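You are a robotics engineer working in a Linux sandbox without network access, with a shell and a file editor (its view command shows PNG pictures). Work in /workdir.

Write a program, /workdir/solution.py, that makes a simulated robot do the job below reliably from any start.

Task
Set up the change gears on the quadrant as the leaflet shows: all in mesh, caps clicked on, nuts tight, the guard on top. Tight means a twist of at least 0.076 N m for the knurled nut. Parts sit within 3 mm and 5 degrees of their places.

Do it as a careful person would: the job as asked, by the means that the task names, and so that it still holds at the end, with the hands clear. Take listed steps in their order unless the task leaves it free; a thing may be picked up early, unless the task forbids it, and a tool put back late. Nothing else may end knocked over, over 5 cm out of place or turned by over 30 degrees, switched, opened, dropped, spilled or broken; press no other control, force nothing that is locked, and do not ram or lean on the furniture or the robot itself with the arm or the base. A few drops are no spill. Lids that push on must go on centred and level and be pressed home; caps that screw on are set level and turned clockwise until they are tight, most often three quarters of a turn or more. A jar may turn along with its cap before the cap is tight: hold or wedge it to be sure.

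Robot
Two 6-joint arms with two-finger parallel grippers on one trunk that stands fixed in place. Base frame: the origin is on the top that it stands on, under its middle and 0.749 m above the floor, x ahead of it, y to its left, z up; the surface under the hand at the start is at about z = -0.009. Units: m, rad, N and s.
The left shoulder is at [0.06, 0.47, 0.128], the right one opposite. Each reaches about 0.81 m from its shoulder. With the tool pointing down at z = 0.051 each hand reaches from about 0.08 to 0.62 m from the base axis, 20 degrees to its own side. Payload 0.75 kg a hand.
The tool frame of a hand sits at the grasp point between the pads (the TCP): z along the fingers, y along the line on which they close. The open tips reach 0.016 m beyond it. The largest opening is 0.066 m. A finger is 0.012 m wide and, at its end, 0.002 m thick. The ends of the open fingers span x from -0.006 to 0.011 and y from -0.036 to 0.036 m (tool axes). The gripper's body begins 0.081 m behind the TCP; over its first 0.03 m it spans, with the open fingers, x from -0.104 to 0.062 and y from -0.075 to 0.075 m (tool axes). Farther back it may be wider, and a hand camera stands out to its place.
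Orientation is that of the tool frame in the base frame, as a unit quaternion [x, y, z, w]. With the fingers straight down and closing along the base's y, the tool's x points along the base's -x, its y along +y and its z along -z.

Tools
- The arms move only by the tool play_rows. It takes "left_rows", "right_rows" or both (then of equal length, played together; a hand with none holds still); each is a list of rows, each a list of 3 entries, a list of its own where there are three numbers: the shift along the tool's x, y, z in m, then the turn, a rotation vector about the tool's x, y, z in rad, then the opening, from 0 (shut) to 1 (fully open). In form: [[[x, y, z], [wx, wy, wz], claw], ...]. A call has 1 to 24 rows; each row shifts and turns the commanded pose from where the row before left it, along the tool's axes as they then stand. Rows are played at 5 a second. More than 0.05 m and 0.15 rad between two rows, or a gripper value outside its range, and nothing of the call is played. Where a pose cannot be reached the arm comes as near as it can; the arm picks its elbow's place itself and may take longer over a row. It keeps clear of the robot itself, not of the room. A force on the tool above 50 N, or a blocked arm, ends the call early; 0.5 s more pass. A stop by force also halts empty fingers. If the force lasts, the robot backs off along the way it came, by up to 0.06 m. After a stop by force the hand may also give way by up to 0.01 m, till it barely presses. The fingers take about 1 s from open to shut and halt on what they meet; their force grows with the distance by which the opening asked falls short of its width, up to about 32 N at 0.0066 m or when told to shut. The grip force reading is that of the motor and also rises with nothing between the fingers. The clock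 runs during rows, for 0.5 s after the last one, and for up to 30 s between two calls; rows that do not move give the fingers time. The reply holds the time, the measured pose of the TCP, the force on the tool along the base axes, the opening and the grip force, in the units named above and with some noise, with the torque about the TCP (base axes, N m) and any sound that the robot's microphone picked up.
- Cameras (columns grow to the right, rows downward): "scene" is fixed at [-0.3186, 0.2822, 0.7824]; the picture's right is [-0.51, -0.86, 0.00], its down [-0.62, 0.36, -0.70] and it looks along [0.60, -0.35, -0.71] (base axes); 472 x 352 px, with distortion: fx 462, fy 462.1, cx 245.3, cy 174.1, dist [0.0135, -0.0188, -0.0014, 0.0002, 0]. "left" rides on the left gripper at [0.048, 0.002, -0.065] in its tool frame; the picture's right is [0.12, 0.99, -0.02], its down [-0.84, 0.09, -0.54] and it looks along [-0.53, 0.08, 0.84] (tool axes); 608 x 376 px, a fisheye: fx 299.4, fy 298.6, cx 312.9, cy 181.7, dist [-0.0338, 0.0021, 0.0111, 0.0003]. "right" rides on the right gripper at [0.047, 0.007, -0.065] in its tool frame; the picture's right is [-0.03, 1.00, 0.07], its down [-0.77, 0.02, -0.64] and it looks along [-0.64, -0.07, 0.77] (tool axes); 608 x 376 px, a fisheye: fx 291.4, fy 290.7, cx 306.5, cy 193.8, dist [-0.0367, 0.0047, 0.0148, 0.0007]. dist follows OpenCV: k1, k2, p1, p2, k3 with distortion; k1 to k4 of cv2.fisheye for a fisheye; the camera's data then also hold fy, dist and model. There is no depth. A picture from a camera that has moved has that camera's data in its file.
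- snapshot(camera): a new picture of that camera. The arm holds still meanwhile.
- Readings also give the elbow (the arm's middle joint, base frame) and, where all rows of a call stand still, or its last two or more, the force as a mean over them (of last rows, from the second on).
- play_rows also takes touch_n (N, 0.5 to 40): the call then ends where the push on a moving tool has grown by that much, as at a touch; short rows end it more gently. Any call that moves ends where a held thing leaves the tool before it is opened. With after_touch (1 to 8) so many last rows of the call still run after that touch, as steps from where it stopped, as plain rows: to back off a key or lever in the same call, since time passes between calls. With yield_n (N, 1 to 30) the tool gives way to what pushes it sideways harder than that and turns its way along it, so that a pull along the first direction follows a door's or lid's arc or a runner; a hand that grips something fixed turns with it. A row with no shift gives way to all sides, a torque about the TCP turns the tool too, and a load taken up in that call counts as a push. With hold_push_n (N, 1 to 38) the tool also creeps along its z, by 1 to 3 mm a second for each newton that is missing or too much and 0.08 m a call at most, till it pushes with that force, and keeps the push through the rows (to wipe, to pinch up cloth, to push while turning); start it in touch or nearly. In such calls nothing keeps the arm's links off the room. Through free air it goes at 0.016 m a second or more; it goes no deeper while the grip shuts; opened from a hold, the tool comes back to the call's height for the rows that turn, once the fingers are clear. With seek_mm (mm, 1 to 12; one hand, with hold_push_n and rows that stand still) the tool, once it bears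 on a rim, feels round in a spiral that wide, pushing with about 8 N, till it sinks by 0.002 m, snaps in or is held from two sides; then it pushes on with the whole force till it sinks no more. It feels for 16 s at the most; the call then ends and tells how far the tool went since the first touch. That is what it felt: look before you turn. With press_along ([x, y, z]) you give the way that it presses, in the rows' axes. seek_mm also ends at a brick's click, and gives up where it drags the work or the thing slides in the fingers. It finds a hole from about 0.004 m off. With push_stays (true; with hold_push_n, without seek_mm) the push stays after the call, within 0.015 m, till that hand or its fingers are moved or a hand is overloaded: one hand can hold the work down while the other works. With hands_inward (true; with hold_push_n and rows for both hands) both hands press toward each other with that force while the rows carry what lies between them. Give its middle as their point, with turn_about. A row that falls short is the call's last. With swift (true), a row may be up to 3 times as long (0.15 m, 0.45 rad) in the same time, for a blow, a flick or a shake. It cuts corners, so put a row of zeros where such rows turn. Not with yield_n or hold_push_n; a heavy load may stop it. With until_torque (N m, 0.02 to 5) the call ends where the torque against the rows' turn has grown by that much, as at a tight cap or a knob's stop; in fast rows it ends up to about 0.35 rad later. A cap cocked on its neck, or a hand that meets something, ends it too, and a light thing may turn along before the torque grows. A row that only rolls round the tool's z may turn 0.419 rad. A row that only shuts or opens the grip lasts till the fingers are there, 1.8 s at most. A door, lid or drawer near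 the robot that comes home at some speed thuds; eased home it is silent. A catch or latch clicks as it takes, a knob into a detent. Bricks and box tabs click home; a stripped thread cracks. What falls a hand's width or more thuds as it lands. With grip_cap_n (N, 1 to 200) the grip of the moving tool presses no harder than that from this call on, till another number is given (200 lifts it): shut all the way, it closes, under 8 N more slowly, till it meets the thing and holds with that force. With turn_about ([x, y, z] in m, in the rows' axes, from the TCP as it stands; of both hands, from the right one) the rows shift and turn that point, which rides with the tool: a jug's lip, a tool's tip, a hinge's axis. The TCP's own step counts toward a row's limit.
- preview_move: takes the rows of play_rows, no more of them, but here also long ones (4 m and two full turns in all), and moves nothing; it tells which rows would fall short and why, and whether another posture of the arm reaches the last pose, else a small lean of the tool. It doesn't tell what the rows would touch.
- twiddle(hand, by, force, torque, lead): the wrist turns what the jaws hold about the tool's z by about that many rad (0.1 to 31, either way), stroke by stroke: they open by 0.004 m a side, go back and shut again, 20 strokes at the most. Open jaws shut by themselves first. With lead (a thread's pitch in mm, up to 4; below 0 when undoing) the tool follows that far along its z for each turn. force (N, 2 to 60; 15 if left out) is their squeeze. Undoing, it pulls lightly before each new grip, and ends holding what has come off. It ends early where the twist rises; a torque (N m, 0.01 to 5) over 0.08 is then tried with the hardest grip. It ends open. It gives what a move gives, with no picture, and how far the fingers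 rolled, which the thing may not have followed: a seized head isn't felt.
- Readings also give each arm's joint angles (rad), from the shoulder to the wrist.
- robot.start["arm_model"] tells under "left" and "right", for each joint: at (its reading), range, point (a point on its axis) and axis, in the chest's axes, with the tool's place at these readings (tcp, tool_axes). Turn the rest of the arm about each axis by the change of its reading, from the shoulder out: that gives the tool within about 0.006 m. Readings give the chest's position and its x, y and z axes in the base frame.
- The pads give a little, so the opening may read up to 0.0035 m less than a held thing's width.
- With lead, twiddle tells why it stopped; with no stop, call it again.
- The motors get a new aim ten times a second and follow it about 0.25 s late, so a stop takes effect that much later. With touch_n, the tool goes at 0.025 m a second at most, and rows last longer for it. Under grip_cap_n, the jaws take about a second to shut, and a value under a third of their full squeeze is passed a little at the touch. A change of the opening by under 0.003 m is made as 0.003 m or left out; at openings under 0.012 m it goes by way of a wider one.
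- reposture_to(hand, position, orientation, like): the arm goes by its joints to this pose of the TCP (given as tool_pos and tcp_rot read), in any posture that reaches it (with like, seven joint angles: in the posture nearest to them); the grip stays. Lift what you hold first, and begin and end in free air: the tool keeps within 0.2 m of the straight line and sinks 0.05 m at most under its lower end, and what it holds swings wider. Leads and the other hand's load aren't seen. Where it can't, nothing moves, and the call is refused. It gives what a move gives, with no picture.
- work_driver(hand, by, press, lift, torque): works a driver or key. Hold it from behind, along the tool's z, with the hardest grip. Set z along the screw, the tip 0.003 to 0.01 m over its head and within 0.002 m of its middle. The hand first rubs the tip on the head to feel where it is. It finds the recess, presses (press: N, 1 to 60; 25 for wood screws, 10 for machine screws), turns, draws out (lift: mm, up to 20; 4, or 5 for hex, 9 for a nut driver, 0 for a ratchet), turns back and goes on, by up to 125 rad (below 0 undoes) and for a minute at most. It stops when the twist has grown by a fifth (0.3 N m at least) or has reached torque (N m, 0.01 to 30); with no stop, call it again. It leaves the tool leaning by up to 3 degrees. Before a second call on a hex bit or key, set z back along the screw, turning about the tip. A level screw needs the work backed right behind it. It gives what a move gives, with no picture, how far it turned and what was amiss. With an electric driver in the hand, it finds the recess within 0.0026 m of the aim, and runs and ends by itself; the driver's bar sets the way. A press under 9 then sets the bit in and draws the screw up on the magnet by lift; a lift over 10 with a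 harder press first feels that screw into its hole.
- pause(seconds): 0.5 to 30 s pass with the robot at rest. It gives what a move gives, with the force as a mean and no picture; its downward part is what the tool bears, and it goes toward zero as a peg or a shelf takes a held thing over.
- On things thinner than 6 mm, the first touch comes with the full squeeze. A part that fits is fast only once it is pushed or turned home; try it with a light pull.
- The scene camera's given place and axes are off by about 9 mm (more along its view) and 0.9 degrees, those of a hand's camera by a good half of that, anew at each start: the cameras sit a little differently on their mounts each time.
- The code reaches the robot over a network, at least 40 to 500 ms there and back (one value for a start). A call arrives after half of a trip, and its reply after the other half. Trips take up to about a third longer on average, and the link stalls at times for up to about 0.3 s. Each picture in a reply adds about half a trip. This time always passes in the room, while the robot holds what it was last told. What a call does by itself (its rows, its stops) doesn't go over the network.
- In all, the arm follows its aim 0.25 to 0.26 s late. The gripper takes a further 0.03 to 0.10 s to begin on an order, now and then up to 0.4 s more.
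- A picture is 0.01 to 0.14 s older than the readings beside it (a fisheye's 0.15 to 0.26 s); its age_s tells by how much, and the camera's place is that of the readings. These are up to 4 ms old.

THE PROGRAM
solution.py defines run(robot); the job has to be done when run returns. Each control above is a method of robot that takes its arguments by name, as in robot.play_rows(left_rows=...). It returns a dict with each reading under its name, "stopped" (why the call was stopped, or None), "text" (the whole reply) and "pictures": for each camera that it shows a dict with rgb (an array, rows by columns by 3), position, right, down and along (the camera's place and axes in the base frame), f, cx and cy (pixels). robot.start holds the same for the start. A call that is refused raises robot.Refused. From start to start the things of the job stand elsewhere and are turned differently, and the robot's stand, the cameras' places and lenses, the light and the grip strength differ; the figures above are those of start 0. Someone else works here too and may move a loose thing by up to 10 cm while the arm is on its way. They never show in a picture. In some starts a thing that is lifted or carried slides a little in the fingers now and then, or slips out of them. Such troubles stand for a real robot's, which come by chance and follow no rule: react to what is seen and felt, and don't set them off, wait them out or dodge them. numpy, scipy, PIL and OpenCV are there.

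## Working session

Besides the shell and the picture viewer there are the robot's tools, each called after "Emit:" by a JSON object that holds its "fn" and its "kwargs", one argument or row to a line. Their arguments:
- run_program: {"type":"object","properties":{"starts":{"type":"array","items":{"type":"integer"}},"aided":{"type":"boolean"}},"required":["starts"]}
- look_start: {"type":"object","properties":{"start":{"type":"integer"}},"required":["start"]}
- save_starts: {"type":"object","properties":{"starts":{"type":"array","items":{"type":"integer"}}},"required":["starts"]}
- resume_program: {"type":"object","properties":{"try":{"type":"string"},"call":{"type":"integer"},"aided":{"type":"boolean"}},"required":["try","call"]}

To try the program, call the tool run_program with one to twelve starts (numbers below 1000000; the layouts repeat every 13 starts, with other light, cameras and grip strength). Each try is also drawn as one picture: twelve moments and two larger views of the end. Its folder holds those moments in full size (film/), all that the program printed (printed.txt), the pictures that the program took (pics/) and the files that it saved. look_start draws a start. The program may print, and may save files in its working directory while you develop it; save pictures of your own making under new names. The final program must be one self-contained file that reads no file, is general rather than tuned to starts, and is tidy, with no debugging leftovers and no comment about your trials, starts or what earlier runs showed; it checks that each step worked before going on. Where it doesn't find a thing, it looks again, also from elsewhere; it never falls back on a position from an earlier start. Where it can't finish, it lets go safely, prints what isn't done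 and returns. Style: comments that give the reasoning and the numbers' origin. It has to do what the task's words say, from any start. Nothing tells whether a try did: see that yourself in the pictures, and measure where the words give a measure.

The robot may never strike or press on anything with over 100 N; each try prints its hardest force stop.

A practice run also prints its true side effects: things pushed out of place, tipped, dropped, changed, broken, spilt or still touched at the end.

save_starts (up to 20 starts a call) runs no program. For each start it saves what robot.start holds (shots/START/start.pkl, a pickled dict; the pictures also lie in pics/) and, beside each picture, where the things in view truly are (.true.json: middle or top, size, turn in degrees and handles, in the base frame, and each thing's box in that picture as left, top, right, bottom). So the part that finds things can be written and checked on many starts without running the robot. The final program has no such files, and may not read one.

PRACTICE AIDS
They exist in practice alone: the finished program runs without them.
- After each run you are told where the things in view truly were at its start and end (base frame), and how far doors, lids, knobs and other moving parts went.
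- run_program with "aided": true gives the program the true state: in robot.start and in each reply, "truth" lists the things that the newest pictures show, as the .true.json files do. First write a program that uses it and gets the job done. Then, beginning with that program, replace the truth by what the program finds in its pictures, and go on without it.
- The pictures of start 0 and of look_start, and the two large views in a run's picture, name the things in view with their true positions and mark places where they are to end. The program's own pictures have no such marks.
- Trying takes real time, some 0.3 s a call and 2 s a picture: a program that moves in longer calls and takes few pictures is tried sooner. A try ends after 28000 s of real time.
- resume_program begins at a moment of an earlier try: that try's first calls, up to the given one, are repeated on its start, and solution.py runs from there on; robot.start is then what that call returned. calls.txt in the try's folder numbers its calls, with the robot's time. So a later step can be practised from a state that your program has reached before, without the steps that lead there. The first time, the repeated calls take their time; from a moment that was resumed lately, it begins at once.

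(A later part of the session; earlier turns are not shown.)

```bash
cd /workdir && cat src/90_handling.py
```

```text
# ------------------------------------------------------------------------------------------------
# Finding a part again, taking it, keeping track of it in the hand, and letting it go
# ------------------------------------------------------------------------------------------------

VIEW_HEIGHT = 40 * MM   # over the pose of a grip: the part then shows whole beyond the fingertips
TOUCH = 3.5             # N; as the hand comes down freely, the force reads within 1.5 N
CLEAR_TURN = 0.18       # a key that faces the camera stands out by 0.25 or more, a glint by 0.1


class Handler(Workshop):
    """Handles loose parts."""

    def __init__(self, robot):
        super().__init__(robot)
        self.lost_at = {}       # for each kind, where one was last seen before it went missing
        self.taken_at = None    # the pose of the hand as it took its load
        self.failures = 0       # of the step in hand
        self.jams = 0           # how many of these were a part that wouldn't go down

    def others(self):
        return [self.quadrant, *self.loose, *self.fitted]

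    def first_with_room(self, plans, part):
        """The first plan by which the hand gets to the part without meeting the robot's body, if
        possible with a margin toward the nearest piece of that."""
        for margin, some in zip((8 * MM, 0), itertools.tee(itertools.islice(plans, 60))):
            for plan in some:
                if plan.arm is not self.busy:
                    self.park()
                pose = part.pose @ plan.hand
                inward = min(-pose[:2, 3], shoulder(plan.arm.side)[:2] - pose[:2, 3], key=norm)
                pose = shift(*inward * margin / norm(inward)) @ pose
                if plan.arm.has_room([hub_pose(plan.arm.side), raised(pose, 2 * VIEW_HEIGHT), pose]):
                    return plan
        raise Trouble(f"no hand can get at the {part.shape.name}")

    def hover(self, part, side=None):
        """Brings a hand over a part, with its camera to that side (a bearing) if one is given."""
        columns, plans = self.columns(part), []
        for arm, lean in itertools.product(self.arms, LEANS):
            balls = hand_balls(arm, FULL_GAP)
            for hand in hands_round(part, lean):
                pose = raised(part.pose @ hand, VIEW_HEIGHT)
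                cost = stance_cost(arm, pose, balls, columns) + (lean / LEANS[1]) ** 2
                cost += 0 if side is None else 4 * wrap(yaw_of(pose) - side) ** 2
                plans.append(Plan(cost + 0.7 * (arm is not self.busy), arm, inv(part.pose) @ pose, None))
        plans = sorted((plan for plan in plans if plan.cost < np.inf), key=lambda plan: plan.cost)
        plan = self.first_with_room(plans, part)
        plan.arm.opening = FULL_GAP
        self.travel(plan.arm, part.pose @ plan.hand)
        return plan.arm

    def forget(self, part):
        self.lost_at[part.shape] = part.pose[:2, 3]
        if part in self.loose:
            self.loose.remove(part)

    def examine(self, arm, part):
        """Looks closely at a loose part and corrects its pose."""
        shot, kind = self.look(arm), part.shape
        seek(part, [shot], shifts(2 * MM), tooth_turns(kind), self.others())
        clarity = fit(part, [shot], freedom(yaw=yaw_freedom(kind)), others=self.others())
        record(shot,'ex',part); say('examine',part.shape.name,clarity,shot.doubt*1000) #DEV
        if clarity < SEEN:
            self.forget(part)
            raise Trouble(f"the {kind.name} is not where it was")
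        return shot

    def refit(self, part, shot):
        """Corrects the teeth and the place of a part, which has some play on its stud."""
        seek(part, [shot], shifts(0), tooth_turns(part.shape), self.others())
        fit(part, [shot], freedom(0.3 * MM, yaw=yaw_freedom(part.shape)), (2, 1.5), self.others())

    def find_key(self, part, doubt=np.inf):
        """Looks at a part from more and more sides till it is clear how it is turned. One side
        will do only where it bears out what was thought, and nothing has gone wrong yet."""
        first, shots = yaw_of(part.pose), []
        # On the black wheel, the number beside the keyway has to be seen as well.
        sides = first + (np.array([0, 120, 240, 60, 180, 300]) - 60 * (part.shape is BLACK)) * DEG
        for side in sides:
            shots.append(self.look(self.hover(part, side)))
            part.pose = part.pose @ turn(z=first - yaw_of(part.pose))
            self.refit(part, shots[-1])
            margin = find_turn(part, shots, self.others(), np.inf if self.jams else doubt)
            record(shots[-1],'key',part); say('key',margin,wrap(yaw_of(part.pose)-first)/DEG) #DEV
            expected = abs(wrap(yaw_of(part.pose) - first)) < 30 * DEG and not self.jams
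            if margin > CLEAR_TURN and (expected or len(shots) > 1 + max(1, self.jams)):
                break

    def look_round(self, place):
        """Pictures of the surroundings of a place, from up to four sides."""
        shots, sides = [], []
        for arm in sorted(self.arms, key=lambda arm: norm(shoulder(arm.side)[:2] - place)):
            balls = hand_balls(arm, FULL_GAP)
            for back, yaw in itertools.product((0.08, 0.14, 0.02), np.arange(0, 360, 15) * DEG):
                pose = upright_hand(*place, 0.14, yaw) @ shift(x=back)
                if (all(abs(wrap(yaw - side)) > 80 * DEG for side in sides)
                        and stance_cost(arm, pose, balls, self.fixtures) < 3):
                    if arm is not self.busy:
                        self.park()
                    if arm.has_room([hub_pose(arm.side), pose]):
                        arm.opening = FULL_GAP
                        self.travel(arm, pose)
                        shots.append(self.look(arm))
                        sides.append(yaw)
        return shots

    def take_stock(self, shots, area=MAP_AREA):
        """Brings the list of loose parts up to date with new pictures of an area."""
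        stock = collections.Counter(STOCK) - collections.Counter(part.shape for part in self.fitted)
        found = find_parts(shots, stock, self.size, self.odds, area)
        say('stock',[(p.shape.name,p.pose[:2,3],round(p.clarity,2)) for p in found]) #DEV
        for part in list(self.loose):
            near = facing(part, shots, 3)
            if any(overlap(part, other) for other in found):
                self.loose.remove(part)
            elif near and fit(copy.copy(part), near, freedom(MM), (1.5,), self.others()) < 0.15:
                self.forget(part)
        self.loose += found

    def parts_of(self, kind):
        """The loose parts of a kind. If none is known, one is looked for: first round the place
        where it went missing, then all over the bench."""
        def known():
            return [part for part in self.loose if part.shape is kind]

        if not known() and kind in self.lost_at and self.failures < 3:
            place = self.lost_at[kind]
            self.take_stock(self.look_round(place), np.clip(place + [[-0.16], [0.16]], *MAP_AREA))
        if not known():
            self.park()
            self.take_stock(self.tour(self.look))
        if not known():
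            raise Trouble(f"no {kind.name} is to be seen")
        return known()

    def free_spots(self, part):
        """Places in the open to set a part down: before each arm, and where both reach best."""
        columns = self.columns(part)
        grid = np.mgrid[0.1:0.42:0.01, -0.35:0.35:0.01].reshape(2, -1).T
        # Tall things need the room of the whole hand, low ones that of the fingers.
        needed = columns[:, 2] + np.where(columns[:, 3] > 0.1, 0.09, part.shape.radius + 0.022)
        grid = grid[(norm(grid[:, None] - columns[:, :2], axis=2) > needed).all(1)]
        costs = [np.max([norm(grid - shoulder(side)[:2], axis=1) for side in SIDE], 0)]
        costs += [norm(grid - [0.25, y], axis=1) for y in (0.1, -0.1, 0.25, -0.25)]
        return [shift(*grid[cost.argmin()]) for cost in costs]

    def plans(self, part, seat, ways):
        """Plans to take a part to its seat, or else to a place where it can be gripped anew."""
        columns, leans = self.columns(part), LEANS[:1 if part.shape is NUT else None]
        direct = plans_for(self.arms, columns, part, seat, ways, leans)
        yield from (plan for plan in direct if plan.cost <= RELAY_COST + 1)
        rest = [plan for plan in direct if plan.cost > RELAY_COST + 1]
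        for spot in [] if part.shape is GUARD else self.free_spots(part):
            onward = plans_for(self.arms, columns, Thing(part.shape, spot, part.size), seat, 0, leans)
            if onward and norm(spot[:2, 3] - part.pose[:2, 3]) > 0.02:
                rest += [plan._replace(cost=plan.cost + RELAY_COST + onward[0].cost)
                         for plan in plans_for(self.arms, columns, part, spot, 0)]
        yield from sorted(rest, key=lambda plan: plan.cost)

    def approach(self, part, seat, ways):
        """Brings a hand over a part, and plans again if it turns out to lie otherwise."""
        for tries in range(3):
            plan = self.first_with_room(self.plans(part, seat, ways), part)
            say('PLAN',part.shape.name,plan.arm.side,plan.cost,'lean',180-tilt_of(plan.hand)/DEG,part.pose[:2,3],plan.seat[:3,3]) #DEV
            plan.arm.opening, planned = FULL_GAP, yaw_of(part.pose)
            self.travel(plan.arm, raised(part.pose @ plan.hand, VIEW_HEIGHT))
            shot, seen = self.examine(plan.arm, part), copy.copy(part)
            margin = find_turn(seen, [shot], self.others())
            say('turn',margin,wrap(yaw_of(seen.pose)-planned)/DEG) #DEV
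            agrees = margin > CLEAR_TURN and abs(wrap(yaw_of(seen.pose) - planned)) < 30 * DEG
            if not tries and margin < np.inf and (self.jams or not agrees):
                self.find_key(part)
                continue
            if agrees:
                part.pose = seen.pose
            if abs(wrap(yaw_of(part.pose) - planned)) < 10 * DEG:
                return plan
        raise Trouble(f"it stays unclear how the {part.shape.name} is turned")

    def take(self, part, plan):
        arm, kind = plan.arm, part.shape
        clear = kind.height - kind.waist + kind.bite + 4 * MM
        arm.opening = opening_for(part)
        arm.fly(raised(part.pose @ plan.hand, clear + 8 * MM), GENTLE)
        self.examine(arm, part)
        arm.settle(raised(part.pose @ plan.hand, clear), 2 * MM, 3 * MM)
        for height in (4 * MM, 0.0):
            arm.lower(raised(part.pose @ plan.hand, height))
            arm.learn(raised(part.pose @ plan.hand, height))
        self.examine(arm, part)
        grip = inv(arm.pose) @ part.pose
        arm.set_fingers(0.0)
        say('shut',kind.width*part.size*1000,arm.gap*1000) #DEV
        if not holds(arm, part):
            self.forget(part)
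            raise Trouble(f"the fingers shut to {arm.gap / MM:.0f} mm, which is no {kind.name}")
        # The pads have centred the part between them.
        arm.load, arm.grip, self.taken_at = part, shift(y=-grip[1, 3]) @ grip, arm.pose
        self.loose.remove(part)
        arm.fly(shift(*self.way_out(part), VIEW_HEIGHT) @ arm.pose, GENTLE)
        self.check_grip(arm)

    def way_out(self, part):
        """The sideways shift with which a part is lifted so that it rubs on no neighbour."""
        columns = self.columns()
        away = part.pose[:2, 3] - columns[:, :2]
        near = norm(away, axis=1) < columns[:, 2] + part.shape.radius + 8 * MM
        return away[near].sum(0) * 12 * MM / (norm(away[near], axis=1).sum() + 1e-9)

    def check_grip(self, arm, pushed=False):
        """Looks how the part sits in the hand. It may have slid down between the pads; and if it
        has pushed on something, it may have slid any way, or pivoted."""
        part, kind = arm.load, arm.load.shape
        if not holds(arm, part):
            raise Trouble(f"the {kind.name} has slipped")
        shot = self.look(arm)
        pads, before = arm.pose @ shift(PAD_X, 0, TIP_Z - kind.bite), part.pose
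        seek(part, [shot], shifts(5 * MM, UP) - 3 * MM * UP, others=self.fitted)
        spread = freedom(1 * MM, 3 * MM, 0.02, yaw_freedom(kind))
        fits = [(fit(part, [shot], spread, others=self.fitted), part.pose)]
        for pivot in np.arange(-20, 21, 4) * DEG:
            part.pose = pads @ turn(y=pivot) @ inv(pads) @ before
            seek(part, [shot], shifts(7 * MM, pads[:3, [0, 2]].T), tooth_turns(kind), self.fitted)
            # That has to explain the picture clearly better.
            clarity = fit(part, [shot], 2 * spread, (2, 1.5), self.fitted)
            fits.append((clarity * (0.85 if pushed else 0.72), part.pose))
        clarity, part.pose = max(fits, key=lambda pair: pair[0])
        record(shot,'held',part); say('held',fits[0][0],clarity,step_between(arm.grip,inv(arm.pose)@part.pose)*1000) #DEV
        if clarity < 0.18:
            raise Trouble(f"it is unclear how the {kind.name} sits in the hand")
        arm.grip = inv(arm.pose) @ part.pose
        if tilt_of(self.taken_at @ arm.grip) > 15 * DEG:
            raise Trouble(f"the {kind.name} has swivelled in the fingers")

    def let_go(self, arm):
        """Takes the push off the part, frees it and lifts the hand off it."""
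        arm.move(arm.pose, SLOW)
        arm.set_fingers(opening_for(arm.load))
        arm.load = None
        arm.fly(raised(arm.pose, VIEW_HEIGHT), GENTLE)

    def put_down(self, arm, hand):
        """Sets the part on the bench by feel, with the hand at about this pose."""
        part = arm.load
        self.travel(arm, raised(hand, 20 * MM))
        with contextlib.suppress(Trouble):
            self.check_grip(arm)
        arm.settle(raised(hand, 11 * MM), tries=1)
        unloaded = arm.push
        for height in np.arange(8, -13, -2) * MM:
            arm.lower(raised(hand, height))
            if arm.push - unloaded > TOUCH:
                break
        rested = arm.pose @ arm.grip
        say('rested',height*1000,rested[2,3]*1000,tilt_of(rested)/DEG) #DEV
        self.let_go(arm)
        part.pose = shift(*rested[:2, 3]) @ turn(z=yaw_of(rested))
        self.loose.append(part)

    def fetch(self, kind, seat, ways):
        """Takes a part in a grip that suits its seat. Gives the plan for that."""
        part = min(self.parts_of(kind), key=lambda part: norm(part.pose[:2, 3] - seat[:2, 3]))
        for _ in range(4):
            plan = self.approach(part, seat, ways)
            self.take(part, plan)
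            if np.allclose(plan.seat[:3, 3], seat[:3, 3]):
                return plan
            self.put_down(plan.arm, plan.seat @ plan.hand)
        raise Trouble(f"no grip suits the {kind.name}")

    def recover(self):
        """After a step that failed: lifts the hand clear, and puts back what it still holds."""
        arm = self.busy
        for _ in range(3 if arm else 0):
            with contextlib.suppress(Trouble):
                if arm.load and not holds(arm, arm.load):
                    arm.load.pose = arm.pose @ arm.grip
                    self.forget(arm.load)
                    arm.load = None
                if not arm.load and arm.opening == 0:
                    arm.set_fingers(min(FULL_GAP, arm.gap + 2 * FINGER_ROOM))
                arm.fly(raised(arm.pose, max(0.0, 0.09 - arm.pose[2, 3])), GENTLE)
                if arm.load:
                    self.put_down(arm, self.taken_at)
                return


def holds(arm, part):
    """Whether the fingers' gap is that part's width; the pads give by about a millimetre."""
    return abs(arm.gap + 1.1 * MM - part.shape.width * part.size) < 3 * MM
```

```bash
cd /workdir && cat src/95_job.py
```

```text
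# ------------------------------------------------------------------------------------------------
# The job
# ------------------------------------------------------------------------------------------------

# The leaflet's steps: a part, its stud (counted from the spindle's), the height of its underside
# over the plate in mm, and the wheel that it meshes with.
Step = collections.namedtuple("Step", "kind stud level mate", defaults=[None])
LOWER, UPPER = FLANGE_HEIGHT, FLANGE_HEIGHT + WHEEL_HEIGHT
STEPS = [*(Step(SLEEVE, stud, 0) for stud in range(4)),
         Step(BLACK, 0, LOWER), Step(RED, 1, LOWER, BLACK),
         Step(GOLD, 2, LOWER), Step(GREEN, 3, LOWER, GOLD),
         Step(SILVER, 1, UPPER), Step(BLUE, 2, UPPER, SILVER),
         Step(COLLAR, 0, UPPER), Step(COLLAR, 3, UPPER),
         Step(CAP, 1, SLEEVE_HEIGHT), Step(CAP, 2, SLEEVE_HEIGHT),
         Step(NUT, 0, SLEEVE_HEIGHT), Step(NUT, 3, SLEEVE_HEIGHT),
         Step(GUARD, None, POST_TOP - PLATE_TOP)]

SEATED = 2.5 * MM       # heights are seen to about a millimetre; a part that hangs is 8 mm high
HOVER = 3 * MM
# Over its seat stand a cap that hasn't clicked, and a nut on the thread's start (six turns of 1 mm).
PROUD = {CAP: 3 * MM, NUT: 6.5 * MM}
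STROKE = 5.2            # rad of the wrist's roll
TIGHT = 0.13            # N m: the 0.076 asked for, with room for the reading's noise


def describe(step):
    return step.kind.name + (" on the posts" if step.stud is None else f" on stud {step.stud + 1}")


def mesh_turn(kind, pose, mate):
    """The least turn of a wheel at this pose that brings its teeth into the gaps of its mate."""
    toward = bearing(mate.pose[:2, 3] - pose[:2, 3])
    return wrap(kind.teeth * (toward - yaw_of(pose))
                + mate.shape.teeth * (toward + np.pi - yaw_of(mate.pose)) - np.pi) / kind.teeth


class Fitter(Handler):
    """Builds the gear train."""

    def seat(self, step):
        stud = (0, 0) if step.stud is None else STUDS[step.stud]
        return self.quadrant.pose @ shift(*np.r_[stud, PLATE_TOP + step.level] * MM * self.size)

    def key_and_mesh(self, step):
        """Looks at the sleeve's key and the mate's teeth. Gives the seat turned to suit each."""
        wheels = {part.shape: part for part in self.fitted}
        # The black key can't be told from the black wheel, but that wheel shows where it is.
        guide = wheels[BLACK] if step.stud == 0 and BLACK in wheels else self.fitted[step.stud]
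        self.find_key(guide, doubt=0.4)
        keyed = shift(*self.seat(step)[:3, 3]) @ turn(z=yaw_of(guide.pose))
        if not step.mate:
            return keyed, keyed
        self.refit(wheels[step.mate], self.look(self.busy))
        return keyed, keyed @ turn(z=mesh_turn(step.kind, keyed, wheels[step.mate]))

    def bring_over(self, arm, seat, entry):
        """Holds the part just over the height at which it meets what it goes onto."""
        self.travel(arm, raised(seat, entry + 16 * MM) @ inv(arm.grip))
        arm.settle(raised(seat, entry + 9 * MM) @ inv(arm.grip), tries=1)
        self.check_grip(arm)
        arm.settle(raised(seat, entry + HOVER) @ inv(arm.grip))

    def work_down(self, arm, stages, last_rim, swing):
        """Lowers the part through stages, each a turn of its seat and a height over that. From a
        push of some 10 N on it would pivot in the fingers, and no longer slide on a rim; so it
        goes in small steps, and is stirred as soon as it bears on something. Once it is well past
        the last rim, only friction is left, and a firmer push sets it straight."""
        def above():
            say(' down',height*1000,step_between(seat,arm.pose@arm.grip)*1000,arm.push-unloaded) #DEV
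            return (arm.pose @ arm.grip)[2, 3] - seat[2, 3]

        unloaded, height, stirs = arm.push, np.inf, [1.0, 1.0, 0.7, 0.7, 0.4, 0.4]
        for seat, end in stages:
            while height > end - 3 * MM or above() > end + SEATED:
                step, push, trail = (2.4, 12, 8) if above() < last_rim - 4 * MM else (1.4, TOUCH, 4)
                height = min(height, above()) - step * MM
                arm.lower(raised(seat, height) @ inv(arm.grip))
                if arm.push - unloaded < push and above() < height + trail * MM:
                    continue
                if above() < end + SEATED:
                    break
                if not stirs:
                    raise Trouble(f"the {arm.load.shape.name} won't go down")
                height, strength = above() - 0.5 * MM, stirs.pop()
                say('STIR',strength) #DEV
                arm.stir(raised(seat, height) @ inv(arm.grip), seat, (1.5 + 4 * strength) * MM,
                         swing * strength)

    def put_on(self, step):
        """Fetches a part and slides it home. Gives the pose in which it is left."""
        def over_seat(level):
            return (level - step.level) * MM * self.size

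        kind, proud = step.kind, PROUD.get(step.kind, 0)
        if kind.teeth or kind is COLLAR:
            keyed, meshed = self.key_and_mesh(step)
            arm = self.fetch(kind, keyed, 1).arm
            entry, last_rim, swing = over_seat(SLEEVE_HEIGHT), over_seat(KEY_TOP), 16 * DEG
            # A lower wheel meets the key first and turns its sleeve into mesh; an upper one meets
            # its mate's teeth first and turns the mate till the key fits.
            stages = [(keyed, 0)]
            if step.mate and step.level == LOWER:
                stages, last_rim = [(keyed, over_seat(KEY_TOP - 1)), (meshed, 0)], over_seat(UPPER)
            elif step.mate:
                stages.insert(0, (meshed, over_seat(KEY_TOP + 3)))
        else:
            _, arm, _, seat = self.fetch(kind, self.seat(step), 2 * (kind is GUARD))
            if kind is NUT:
                seat = self.wound_back(arm, seat, seat @ inv(arm.grip)) @ arm.grip
            top = PIN_TOP if kind is GUARD else STUD_TOPS[step.stud]
            entry = last_rim = over_seat(top - PLATE_TOP)
            swing, stages = 2 * DEG, [(seat, proud)]
        seat = stages[-1][0]
        for tries_left in (1, 0):
            self.bring_over(arm, stages[0][0], entry)
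            try:
                self.work_down(arm, stages, last_rim, swing)
                self.check_grip(arm, pushed=True)
                if norm(arm.load.pose[:3, 3] - raised(seat, proud)[:3, 3]) < 3.5 * MM:
                    break
                raise Trouble(f"the {kind.name} is seen off its seat")
            except Trouble as trouble:
                say('RETRY',trouble) #DEV
                self.jams += tries_left
                if not tries_left or not holds(arm, arm.load):
                    raise
                arm.move(raised(seat, entry + 10 * MM) @ inv(arm.grip), SLOW)
                self.check_grip(arm, pushed=True)
        left = seat @ turn(z=yaw_of(arm.load.pose) - yaw_of(seat))
        if kind is NUT:
            self.turn_nut(arm, seat, raised(seat, proud) @ inv(arm.grip), STROKE, 23)
        self.let_go(arm)
        return left

    def see_on_stud(self, arm, part):
        """Looks at a part that is held to be at its seat. Gives how far above that it is."""
        kind, seat, shot = part.shape, part.pose, self.look(arm)
        steps = shifts(16 * MM, UP) + 14 * MM * UP
        spread = freedom(0.7 * MM, 3 * MM, 0.02 * (kind is GUARD), yaw_freedom(kind))
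        fits = []
        for share, some in ((1.0, shifts(2 * MM, UP)), (0.9, steps)):
            part.pose = seat
            seek(part, [shot], some, tooth_turns(kind), self.others())
            fits.append((share * fit(part, [shot], spread, others=self.others()), part.pose))
        clarity, seen = max(fits, key=lambda pair: pair[0])
        part.pose = seen; record(shot,'stud',part); say('stud',fits[0][0],clarity,step_between(seat,seen)*1000) #DEV
        part.pose = seat @ turn(z=yaw_of(seen) - yaw_of(seat))
        return clarity, seen[2, 3] - seat[2, 3]

    def mount(self, step):
        """Gets a part onto its stud, with new tries where that fails."""
        self.jams = 0
        for self.failures in range(10):
            try:
                part, least = Thing(step.kind, self.put_on(step), self.size), 0.25
            except Trouble as trouble:
                print(f"{describe(step)}: {trouble}")
                say('TROUBLE',trouble); checkpoint(self,'trouble') #DEV
                self.recover()
                # A part that slipped out over its stud may have fallen into place.
                part, least = Thing(step.kind, self.seat(step), self.size), 0.33
                if norm(self.lost_at.get(step.kind, np.inf) - part.pose[:2, 3]) > 0.02:
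                    continue
                self.hover(part)
            clarity, height = self.see_on_stud(self.busy, part)
            if clarity < least:
                self.forget(part)
            elif height < PROUD.get(step.kind, 0) + 3.5 * MM:
                return part
            else:
                part.pose = raised(part.pose, height)
                self.loose.append(part)
        raise Trouble("ten tries failed")

    def has_clicked(self):
        return any(sound in arm.heard for arm in self.arms for sound in ("snap", "click"))

    def click_home(self, cap):
        """Presses on the cap with the shut fingertips: a grip would slide at the force it needs."""
        for _ in range(3):
            if self.has_clicked():
                return
            arm = self.hover(cap)
            arm.set_fingers(0.0)
            self.look(arm)
            touch = arm.pose
            touch[:3, 3] += cap.point([0, 0, CAP.height]) - apply(touch, [PAD_X, 0, TIP_Z])
            arm.settle(raised(touch, PROUD[CAP] + 4 * MM), 1 * MM, 2 * MM)
            with contextlib.suppress(Trouble):
                # The arm gives about 1.6 N for each millimetre; a cap takes up to 32 N.
                for depth in np.arange(2, 30, 3) * MM:
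                    arm.lower(raised(touch, -depth))
                    say('press',depth*1000,step_between(touch,arm.pose)[:3]*1000,arm.reply[arm.side + "_wrist_force"]) #DEV
                    if self.has_clicked() or arm.push > 42:
                        break
            arm.move(raised(touch, 8 * MM), SLOW)
            arm.opening = FULL_GAP
            arm.fly(raised(touch, VIEW_HEIGHT), GENTLE)
            self.see_on_stud(arm, cap) #DEV
        if not self.has_clicked():
            raise Trouble("no click was heard")

    def turn_nut(self, arm, seat, hand, angle, rows):
        """Turns the gripped nut clockwise under a light push. True if it ran up tight."""
        poses = [swung(raised(hand, -2.5 * MM), seat, -a) for a in np.linspace(0, angle, rows)]
        try:
            arm.follow(poses + poses[-1:], swift=True, until_torque=TIGHT)
        except Trouble:
            if "torque" not in str(arm.reply["stopped"]):
                raise
            return True
        finally: say('stroke',arm.q[5],apply(inv(arm.pose),seat[:3,3])*1000,arm.gap*1000) #DEV
        return False

    def wound_back(self, arm, seat, hand):
        """The pose swung about the seat so that the wrist has a whole stroke before it."""
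        return swung(hand, seat, SIDE[arm.side] * arm.joints(hand)[5] + STROKE / 2)

    def tighten(self, nut):
        """Runs a nut down stroke by stroke. Where it stops, a short slow turn proves the twist,
        with the nut in the middle of the pads: pads that slip long walk off it and loosen it."""
        arm, seat, stopped = self.busy, nut.pose, False
        hand = self.wound_back(arm, seat, seat @ hands_round(nut, 0.0)[0])
        for _ in range(18):
            arm.roll_to(arm.joints(hand)[5])
            clarity, height = self.see_on_stud(arm, nut)
            if clarity < SEEN:
                raise Trouble("the nut is no longer on its stud")
            proving = stopped and height < SEATED
            grip = raised(hand, height) @ shift(x=-3 * MM * proving)
            arm.settle(grip, 1 * MM, 2 * MM)
            arm.set_fingers(0.0)
            stopped = self.turn_nut(arm, seat, grip, *((0.3, 10) if proving else (STROKE, 23)))
            arm.set_fingers(opening_for(nut))
            if proving and stopped:
                arm.fly(raised(arm.pose, VIEW_HEIGHT), GENTLE)
                return
        raise Trouble("the nut doesn't come tight")

    def carry_out(self, step):
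        for arm in self.arms:
            arm.heard = ""
        part = self.mount(step)
        if step.kind is CAP:
            self.click_home(part)
        if step.kind is NUT:
            self.tighten(part)
        self.fitted.append(part)
```

```bash
cd /workdir && cat src/70_arm.py src/80_workshop.py
```

```text
# ------------------------------------------------------------------------------------------------
# Moving an arm
# ------------------------------------------------------------------------------------------------

FULL_GAP = 0.066
FAST, GENTLE, SLOW = 0.03, 0.015, 0.004     # m a row; a row lasts 0.2 s
TURN_LEVER = 0.24                           # a turn counts as a shift at this radius
# The joints' ranges, less room for the motors to lead them; an elbow that is straighter than this
# follows its aim poorly.
JOINT_LOW = np.array([-2.9, -1.7, 0.5, -0.8, 0.35, -2.85])
JOINT_HIGH = np.array([2.9, 1.17, 3.0, 0.8, 2.15, 2.85])
# A joint that turns back sticks for up to 20 mm of the hand's aim. So where it matters, the joints
# always arrive in one sense: that in which they run as the hand comes down, after this run-up.
RUN_UP = np.array([4, 9, 9, 0, -18, 0]) / 1000
ARRIVAL = np.sign(RUN_UP)
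BIAS_LIMIT = np.repeat([12 * MM, 2 * DEG], 3)


def lag(q, sense):
    """By how much the joints come to rest off their aims after running in this sense (1 or -1
    each): they sag and they stick, the shoulder the more the farther out the hand is."""
    lever = UPPER_ARM * np.sin(q[1] + CRANK) + FOREARM * np.sin(q[1] + q[2])
    sag = np.array([0, 41 * lever - 5, 5.5, 0, 3.4, 0])
    friction = np.array([2.6, 23 * lever + 2, 7, 3, 3.7, 3])
    return (sag - sense * friction) / 1000


class Arm:
    """One arm. q are its joints' readings and aim is what its motors were last told."""

    def __init__(self, robot, side):
        self.robot, self.side = robot, side
        self.calibration = Calibration(side, robot.start)
        self.play = np.zeros(len(PLAY_SPREAD))
        self.heard = ""
        self.note(robot.start)
        # At the start the hand is told to point straight down and has sagged at the shoulder.
        sagged = np.clip(self.q[[1, 2, 4]].sum() - np.pi, 0, 0.03)
        self.aim = inverse(side, shift(*forward(side, self.q - sagged * np.array(
            [0, 0.65, 0.1, 0, 0.25, 0]))[:3, 3]) @ DOWN)
        self.bias = np.zeros(6)
        self.opening = FULL_GAP
        self.load = self.grip = None    # the part in the hand, and its pose in the tool frame

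    def note(self, reply):
        self.q = read_joints(self.side, reply)
        self.gap = reply[self.side + "_finger_gap"]
        self.push = reply[self.side + "_wrist_force"][2]
        self.heard += str(reply.get("heard", ""))
        self.reply = reply

    @property
    def pose(self):
        return self.calibration.hand(self.q, self.play)

    def joints(self, pose):
        return self.calibration.joints(pose, self.play)

    def reaches(self, pose):
        q = self.joints(pose)
        return bool(np.all((JOINT_LOW < q) & (q < JOINT_HIGH)))

    def rows(self, aims, start):
        poses = [forward(self.side, q) for q in (start, *aims)]
        steps = [inv(old) @ new for old, new in zip(poses, poses[1:])]
        return {self.side + "_rows": [[step[:3, 3].tolist(), rotvec(step).tolist(),
                                       float(np.clip(self.opening / FULL_GAP, 0, 1))]
                                      for step in steps]}

    def run(self, aims, **options):
        """Tells the motors these aims, one a row."""
        for first in range(0, len(aims), 24):
            some = aims[first:first + 24]
            try:
                self.note(self.robot.play_rows(**self.rows(some, self.aim), **options))
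            except self.robot.Refused as refusal:
                raise Trouble(f"the robot refused a move: {refusal}") from refusal
            if self.reply["stopped"] or "out of reach" in self.reply["text"]:
                self.aim, self.bias = self.q, np.zeros(6)   # the robot goes on from where it stands
                raise Trouble(self.reply["stopped"] or f"a pose is out of the {self.side} reach")
            self.aim = some[-1]

    def way(self, start, end, shares):
        """Joint angles at these shares of a way that swings round the shoulder, and along which
        the hand's height and its distance from the shoulder change evenly."""
        ends = [forward(self.side, q)[:3, 3] - shoulder(self.side) for q in (start, end)]
        first, last = np.array([(bearing(place), norm(place[:2]), place[2]) for place in ends])
        aims = []
        for share in shares:
            pose = forward(self.side, start + share * (end - start))
            angle, out, up = first + share * (last - first)
            pose[:3, 3] = shoulder(self.side) + [out * np.cos(angle), out * np.sin(angle), up]
            aims.append(inverse(self.side, pose))
        return aims

    def length(self, start, end):
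        poses = [forward(self.side, q) for q in self.way(start, end, np.linspace(0, 1, 7))]
        steps = np.array([step_between(old, new) for old, new in zip(poses, poses[1:])])
        return 6 * (norm(steps.reshape(-1, 2, 3), axis=2) * [1, TURN_LEVER]).max()

    def glide(self, start, end, stride):
        """Leads the aim from start to end, speeding up and slowing down over two rows, and lets
        the arm come to rest. Jerks would shift the play in its joints."""
        ramp = [0.25, 0.65] if stride > SLOW else []
        speeds = ramp + [1] * max(1, int(self.length(start, end) / stride + 1 - 2 * sum(ramp)))
        speeds += ramp[::-1] + [0]
        lead_in = np.linspace(self.aim, start, int(self.length(self.aim, start) / GENTLE + 1.9))
        self.run([*lead_in[1:], *self.way(start, end, np.cumsum(speeds) / sum(speeds))])

    def aim_for(self, q, sense):
        return inverse(self.side, nudged(forward(self.side, q - lag(q, sense)), self.bias))

    def drive(self, goal, stride):
        """Moves the joints. Each aim first takes up its joint's friction, so all start together."""
        sense = np.clip((goal - self.q) / 0.004, -1, 1)
        self.glide(self.aim_for(self.q, sense), self.aim_for(goal, sense), stride)

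    def move(self, pose, stride=FAST):
        """Moves the hand to a pose of the bench frame, or as near as what it touches lets it."""
        self.drive(self.joints(pose), stride)

    def lower(self, pose):
        """Goes on down to a pose from where the hand has settled."""
        self.glide(self.aim, self.aim_for(self.joints(pose), ARRIVAL), SLOW)

    def learn(self, pose, share=0.7):
        """Makes up in the next moves for what the hand, in free air, has ended off this pose.
        Turns under a degree are left: the robot follows such small ones only by jumps."""
        miss = step_between(self.pose, pose)
        miss[3:] *= norm(miss[3:]) > 1 * DEG
        self.bias = np.clip(self.bias + share * miss, -BIAS_LIMIT, BIAS_LIMIT)
        return miss

    def fly(self, pose, stride=FAST):
        self.move(pose, stride)
        self.learn(pose)

    def settle(self, pose, aside=0.5 * MM, up=1.2 * MM, tries=6):
        """Comes down to a pose in free air, and again while the hand ends off it. Up to 2 mm of a
        miss are chance, so less and less is made up for."""
        bias, goal, misses = self.bias, self.joints(pose), [0.0]
        for count in range(tries):
            if count or np.any((goal - self.q) * ARRIVAL < abs(RUN_UP) / 4):
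                self.drive(goal - RUN_UP, SLOW)
            self.lower(pose)
            misses.append(norm(step_between(self.pose, pose)[:3]))
            sure = misses[-1] > (4 if count else 1.5) * MM
            miss = self.learn(pose, 0.8 if sure else 1 / (2 + count / 2))
            say('  settle',count,miss*1000) #DEV
            if norm(miss[:2]) < aside * (1 + count / 5) and abs(miss[2]) < up and not miss[3:].any():
                break
            if min(misses[-2:]) > 5 * MM:
                self.bias = bias
                raise Trouble(f"the {self.side} hand stays {misses[-1] / MM:.0f} mm off its aim")

    def follow(self, poses, **options):
        """Leads the settled hand through poses, one a row."""
        self.run([self.aim_for(self.joints(pose), ARRIVAL) for pose in poses], **options)

    def stir(self, pose, axis, radius, swing):
        """Leads the hand twice round a pose, and rocks it about the z axis of another pose, so that
        a part that bears on a rim drops in as it passes its place. The wrist does the circling,
        as it sticks least."""
        poses, wrist = [], shift(z=-WRIST_TO_TCP)
        for row in range(1, 23):
            strength, phase = min(1, row / 8, max(0, 21 - row) / 4), row * np.pi / 3.5
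            lean = turn(*strength * radius / WRIST_TO_TCP * np.array([np.cos(phase), np.sin(phase)]))
            poses.append(swung(pose, axis, strength * swing * np.sin(0.45 * phase))
                         @ wrist @ lean @ inv(wrist))
        self.follow(poses)

    def roll_to(self, angle):
        """Rolls the wrist alone, which may go 0.419 rad a row."""
        angles = np.linspace(self.aim[5], angle, int(abs(angle - self.aim[5]) / 0.4) + 2)
        self.run([np.r_[self.aim[:5], a] for a in (*angles[1:], angle)])

    def has_room(self, poses):
        """Whether the robot would let the hand pass through these poses, clear of its own body."""
        stations = [self.aim] + [self.aim_for(self.joints(pose), ARRIVAL) for pose in poses]
        legs = list(zip(stations, stations[1:]))
        lengths = np.array([self.length(*leg) for leg in legs])
        counts = 1 + lengths // max(FAST, lengths.sum() / (24 - len(legs)))
        aims = [aim for leg, count in zip(legs, counts)
                for aim in self.way(*leg, np.arange(1, count + 1) / count)]
        try:
            return "short" not in self.robot.preview_move(**self.rows(aims, self.aim))["text"]
        except self.robot.Refused:
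            return False

    def set_fingers(self, opening, **options):
        self.opening = opening
        self.run([self.aim] * 3, **options)

    def shoot(self):
        data = self.robot.snapshot(camera=self.side)["pictures"][self.side]
        return Shot(data, self.calibration, self.q, self.gap, self.play)


# ------------------------------------------------------------------------------------------------
# What stands where, and how the hands get about among it
# ------------------------------------------------------------------------------------------------

# Where the right hand looks from (x and y in cm) and which way (degrees); the left mirrors it.
# Together they see nearly all of the bench within reach from two sides or more.
SURVEY = [(44, -40, 30), (44, -48, 60), (36, -60, 90), (36, -48, 90), (36, -36, 90), (36, -32, 120),
          (28, -12, 150), (8, -16, 180), (0, -20, 210), (12, -28, 90), (16, -12, 90), (40, -12, 60),
          (30, -4, 90), (38, -8, 30), (40, -18, 10), (27, -6, -10), (16, -16, 30), (4, -16, -30),
          (22, -33, -50), (36, -50, -120), (32, -56, -120), (36, -52, -60)]
SURVEY_HEIGHTS = 0.185, 0.15
# The robot's own post and its foot, the arms' feet and the plates under these, as columns.
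OWN_COLUMNS = ([(0, 0, 0.035, 1), (0, 0, 0.058, 0.09)] + [(0.06, y, 0.085, 0.2) for y in (-0.47, 0.47)]
               + [(x, sense * y, 0.014, 0.015) for x in np.linspace(-0.1, 0.148, 17)
                  for y in np.linspace(0.372, 0.572, 14) for sense in (1, -1)])


def upright_hand(x, y, z, yaw):
    return shift(x, y, z) @ turn(z=yaw) @ DOWN


def rest_pose(side):
    return upright_hand(0.35, -0.53 * SIDE[side], 0.18, -0.2 * SIDE[side])


def hub_pose(side):
    """A pose in the open, where the hand can roll right round."""
    return upright_hand(0.27, -0.24 * SIDE[side], 0.15, 0.0)


def hand_balls(arm, gap):
    """Balls that fill the hand, as rows of their middle in the tool frame and their radius. The
    fingers are given by points on their faces, which taper as in FINGER_OUTLINE."""
    finger = [(x, out, 16 - up, 0) for up in (0, 3, 6, 10, 14, 18, 23, 28, 34, 40, 47, 54, 62)
              for x in np.linspace(-1.2 - 0.36 * up, 10 + 0.2 * up, 5) for out in (0, 2 + 0.44 * up)]
    balls = [(x, sense * (gap / 2 / MM + out), z, radius)
             for x, out, z, radius in finger for sense in (1, -1)]
    balls += [(x, y, -101, 20) for x in (-88, -55, -20, 12, 45) for y in (-58, -20, 20, 58)]
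    return np.vstack([np.array(balls) * MM, [*arm.calibration.mount[:3, 3], 24 * MM]])


def gaps_between(pose, balls, columns):
    """The sideways and the upward gap from each nearby column (x, y, radius, top) to each ball."""
    middles = apply(pose, balls[:, :3])
    columns = columns[norm(columns[:, :2] - pose[:2, 3], axis=1) - columns[:, 2] < 0.2]
    return (norm(middles[:, None, :2] - columns[:, :2], axis=2) - columns[:, 2] - balls[:, 3:],
            middles[:, 2:] - columns[:, 3] - balls[:, 3:])


def columns_of(thing):
    """Upright columns that enclose a thing, as rows of x, y, radius and top."""
    rings = [(*ring.middle, ring.levels[1], ring.outer) for ring in thing.shape.solids
             if isinstance(ring, Ring)]
    if thing.shape is QUADRANT:
        rings += [np.array([x, y, PLATE_TOP + 5 * (abs(x) > 30 and abs(y) > 110), 14]) * MM
                  for x in np.linspace(-38, 38, 5) for y in np.linspace(-114, 114, 17)]
    elif thing.shape is GUARD:
        rings += [np.array([x, y, 3, 13]) * MM for x in (-24, 0, 24) for y in np.linspace(-109, 109, 15)]
    elif thing.shape.teeth:
        rings = [(0, 0, thing.shape.height, thing.shape.radius)]
    rings = np.array(rings)
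    tops = thing.point(rings[:, :3])
    return np.c_[tops[:, :2], rings[:, 3] * thing.size, tops[:, 2]]


class Workshop:
    """The two arms and what is known of the bench."""

    def __init__(self, robot):
        self.arms = [Arm(robot, side) for side in SIDE]
        self.busy = None                    # the arm that is away from its rest
        self.loose, self.fitted = [], []
        self.shots = self.grain = self.quadrant = self.fixtures = None

    @property
    def size(self):
        return self.quadrant.size

    def tour(self, shoot):
        """Takes the survey's pictures, well above everything on the bench."""
        for arm in self.arms:
            arm.set_fingers(FULL_GAP)
            arm.fly(rest_pose(arm.side))
        shots = []
        for arm in self.arms:
            for (x, y, yaw), z in zip(SURVEY, itertools.cycle(SURVEY_HEIGHTS)):
                pose = upright_hand(x / 100, y / 100 * SIDE[arm.side], z, yaw * DEG * SIDE[arm.side])
                if arm.has_room([pose]):
                    arm.fly(pose)
                    shots.append(shoot(arm))
            arm.fly(rest_pose(arm.side))
        return shots

    def survey(self):
        self.shots = self.tour(Arm.shoot)
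        self.grain = map_bench(self.shots, FULL_GAP)
        self.interpret()

    def interpret(self):
        self.quadrant = find_quadrant(self.shots)
        self.fixtures = np.vstack([OWN_COLUMNS, columns_of(self.quadrant),
                                   [(x + 0.02, y, 0.02, z + 0.01) for x, y, z in find_leaflet(self.shots)]])
        self.loose = find_parts(self.shots, STOCK, self.size, self.odds)

    def odds(self, part):
        """Parts stand clear of the fixtures, and have bare wood round them."""
        place = part.pose[:2, 3]
        ring = place + circle(2 * part.shape.radius / MM + 44, 0, spacing=4)[:, :2]
        wood = sample(self.grain.weight, (to_cells(ring) - self.grain.low)[None, :, ::-1]) > 0
        free = np.all(norm(self.fixtures[:, :2] - place, axis=1) > self.fixtures[:, 2])
        return free * min(1, 0.4 + wood.mean())

    def look(self, arm):
        """A new picture from a hand, which also corrects where the hand is held to be."""
        shot, held = arm.shoot(), [arm.load] if arm.load else []
        if arm.load:
            arm.load.pose = shot.hand.pose @ arm.grip
        shot.clear = shot.mask_without([shot.hand, self.quadrant, *held])
        shot.doubt = shot.locate(self.grain, self.quadrant, [*self.fitted, *held])
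        shot.clear = shot.mask_without([shot.hand])
        arm.play = shot.play
        if arm.load:
            arm.load.pose = shot.hand.pose @ arm.grip
        return shot

    def columns(self, but=None):
        return np.vstack([self.fixtures] + [columns_of(part) for part in self.loose + self.fitted
                                            if part is not but])

    def route(self, arm, start, end):
        """The stations of a way up, across and down that clears everything by 15 mm."""
        balls = hand_balls(arm, max(arm.gap, arm.opening))
        if arm.load:
            load = columns_of(Thing(arm.load.shape, np.eye(4), self.size))
            balls = np.vstack([balls, np.c_[apply(arm.grip, load[:, :3]), load[:, 2]]])
        level = [shift(z=max(start[2, 3], end[2, 3]) - pose[2, 3]) @ pose for pose in (start, end)]
        # Someone may have moved a part into the way; the tallest is 28 mm.
        columns = np.vstack([self.columns(arm.load), [*start[:2, 3], 2.0, 22 * MM]])
        rise = 0.0
        for q in arm.way(*map(arm.joints, level), np.linspace(0, 1, 50)):
            aside, up = gaps_between(arm.calibration.hand(q, arm.play), balls, columns)
            # Tall things are passed by closely if need be; low ones are given a wide berth.
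            rise = max(rise, 15 * MM - up[aside < np.where(up < -0.1, 0, 12 * MM)].min(initial=1))
        first, second = (shift(z=rise) @ pose for pose in level)
        return ([first] * int(first[2, 3] > start[2, 3] + 3 * MM) + [second]
                + [end] * int(second[2, 3] > end[2, 3] + 0.1 * MM))

    def travel(self, arm, pose):
        """Brings a hand to a pose in free air, once the other is out of the way."""
        if self.busy is not arm:
            self.park()
        self.busy = arm
        stations = self.route(arm, arm.pose, pose)
        if max(station[2, 3] for station in stations) > 0.22 or not arm.has_room(stations):
            hub = arm.joints(hub_pose(arm.side))[:5]
            before, after = (arm.calibration.hand(np.r_[hub, q[5]], arm.play)
                             for q in (arm.q, arm.joints(pose)))
            stations = [shift(z=min(0, 0.22 - station[2, 3])) @ station for station in
                        self.route(arm, arm.pose, before) + [after] + self.route(arm, after, pose)]
        for station in stations:
            arm.fly(station)

    def park(self):
        if self.busy:
            self.travel(self.busy, rest_pose(self.busy.side))
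        self.busy = None
```

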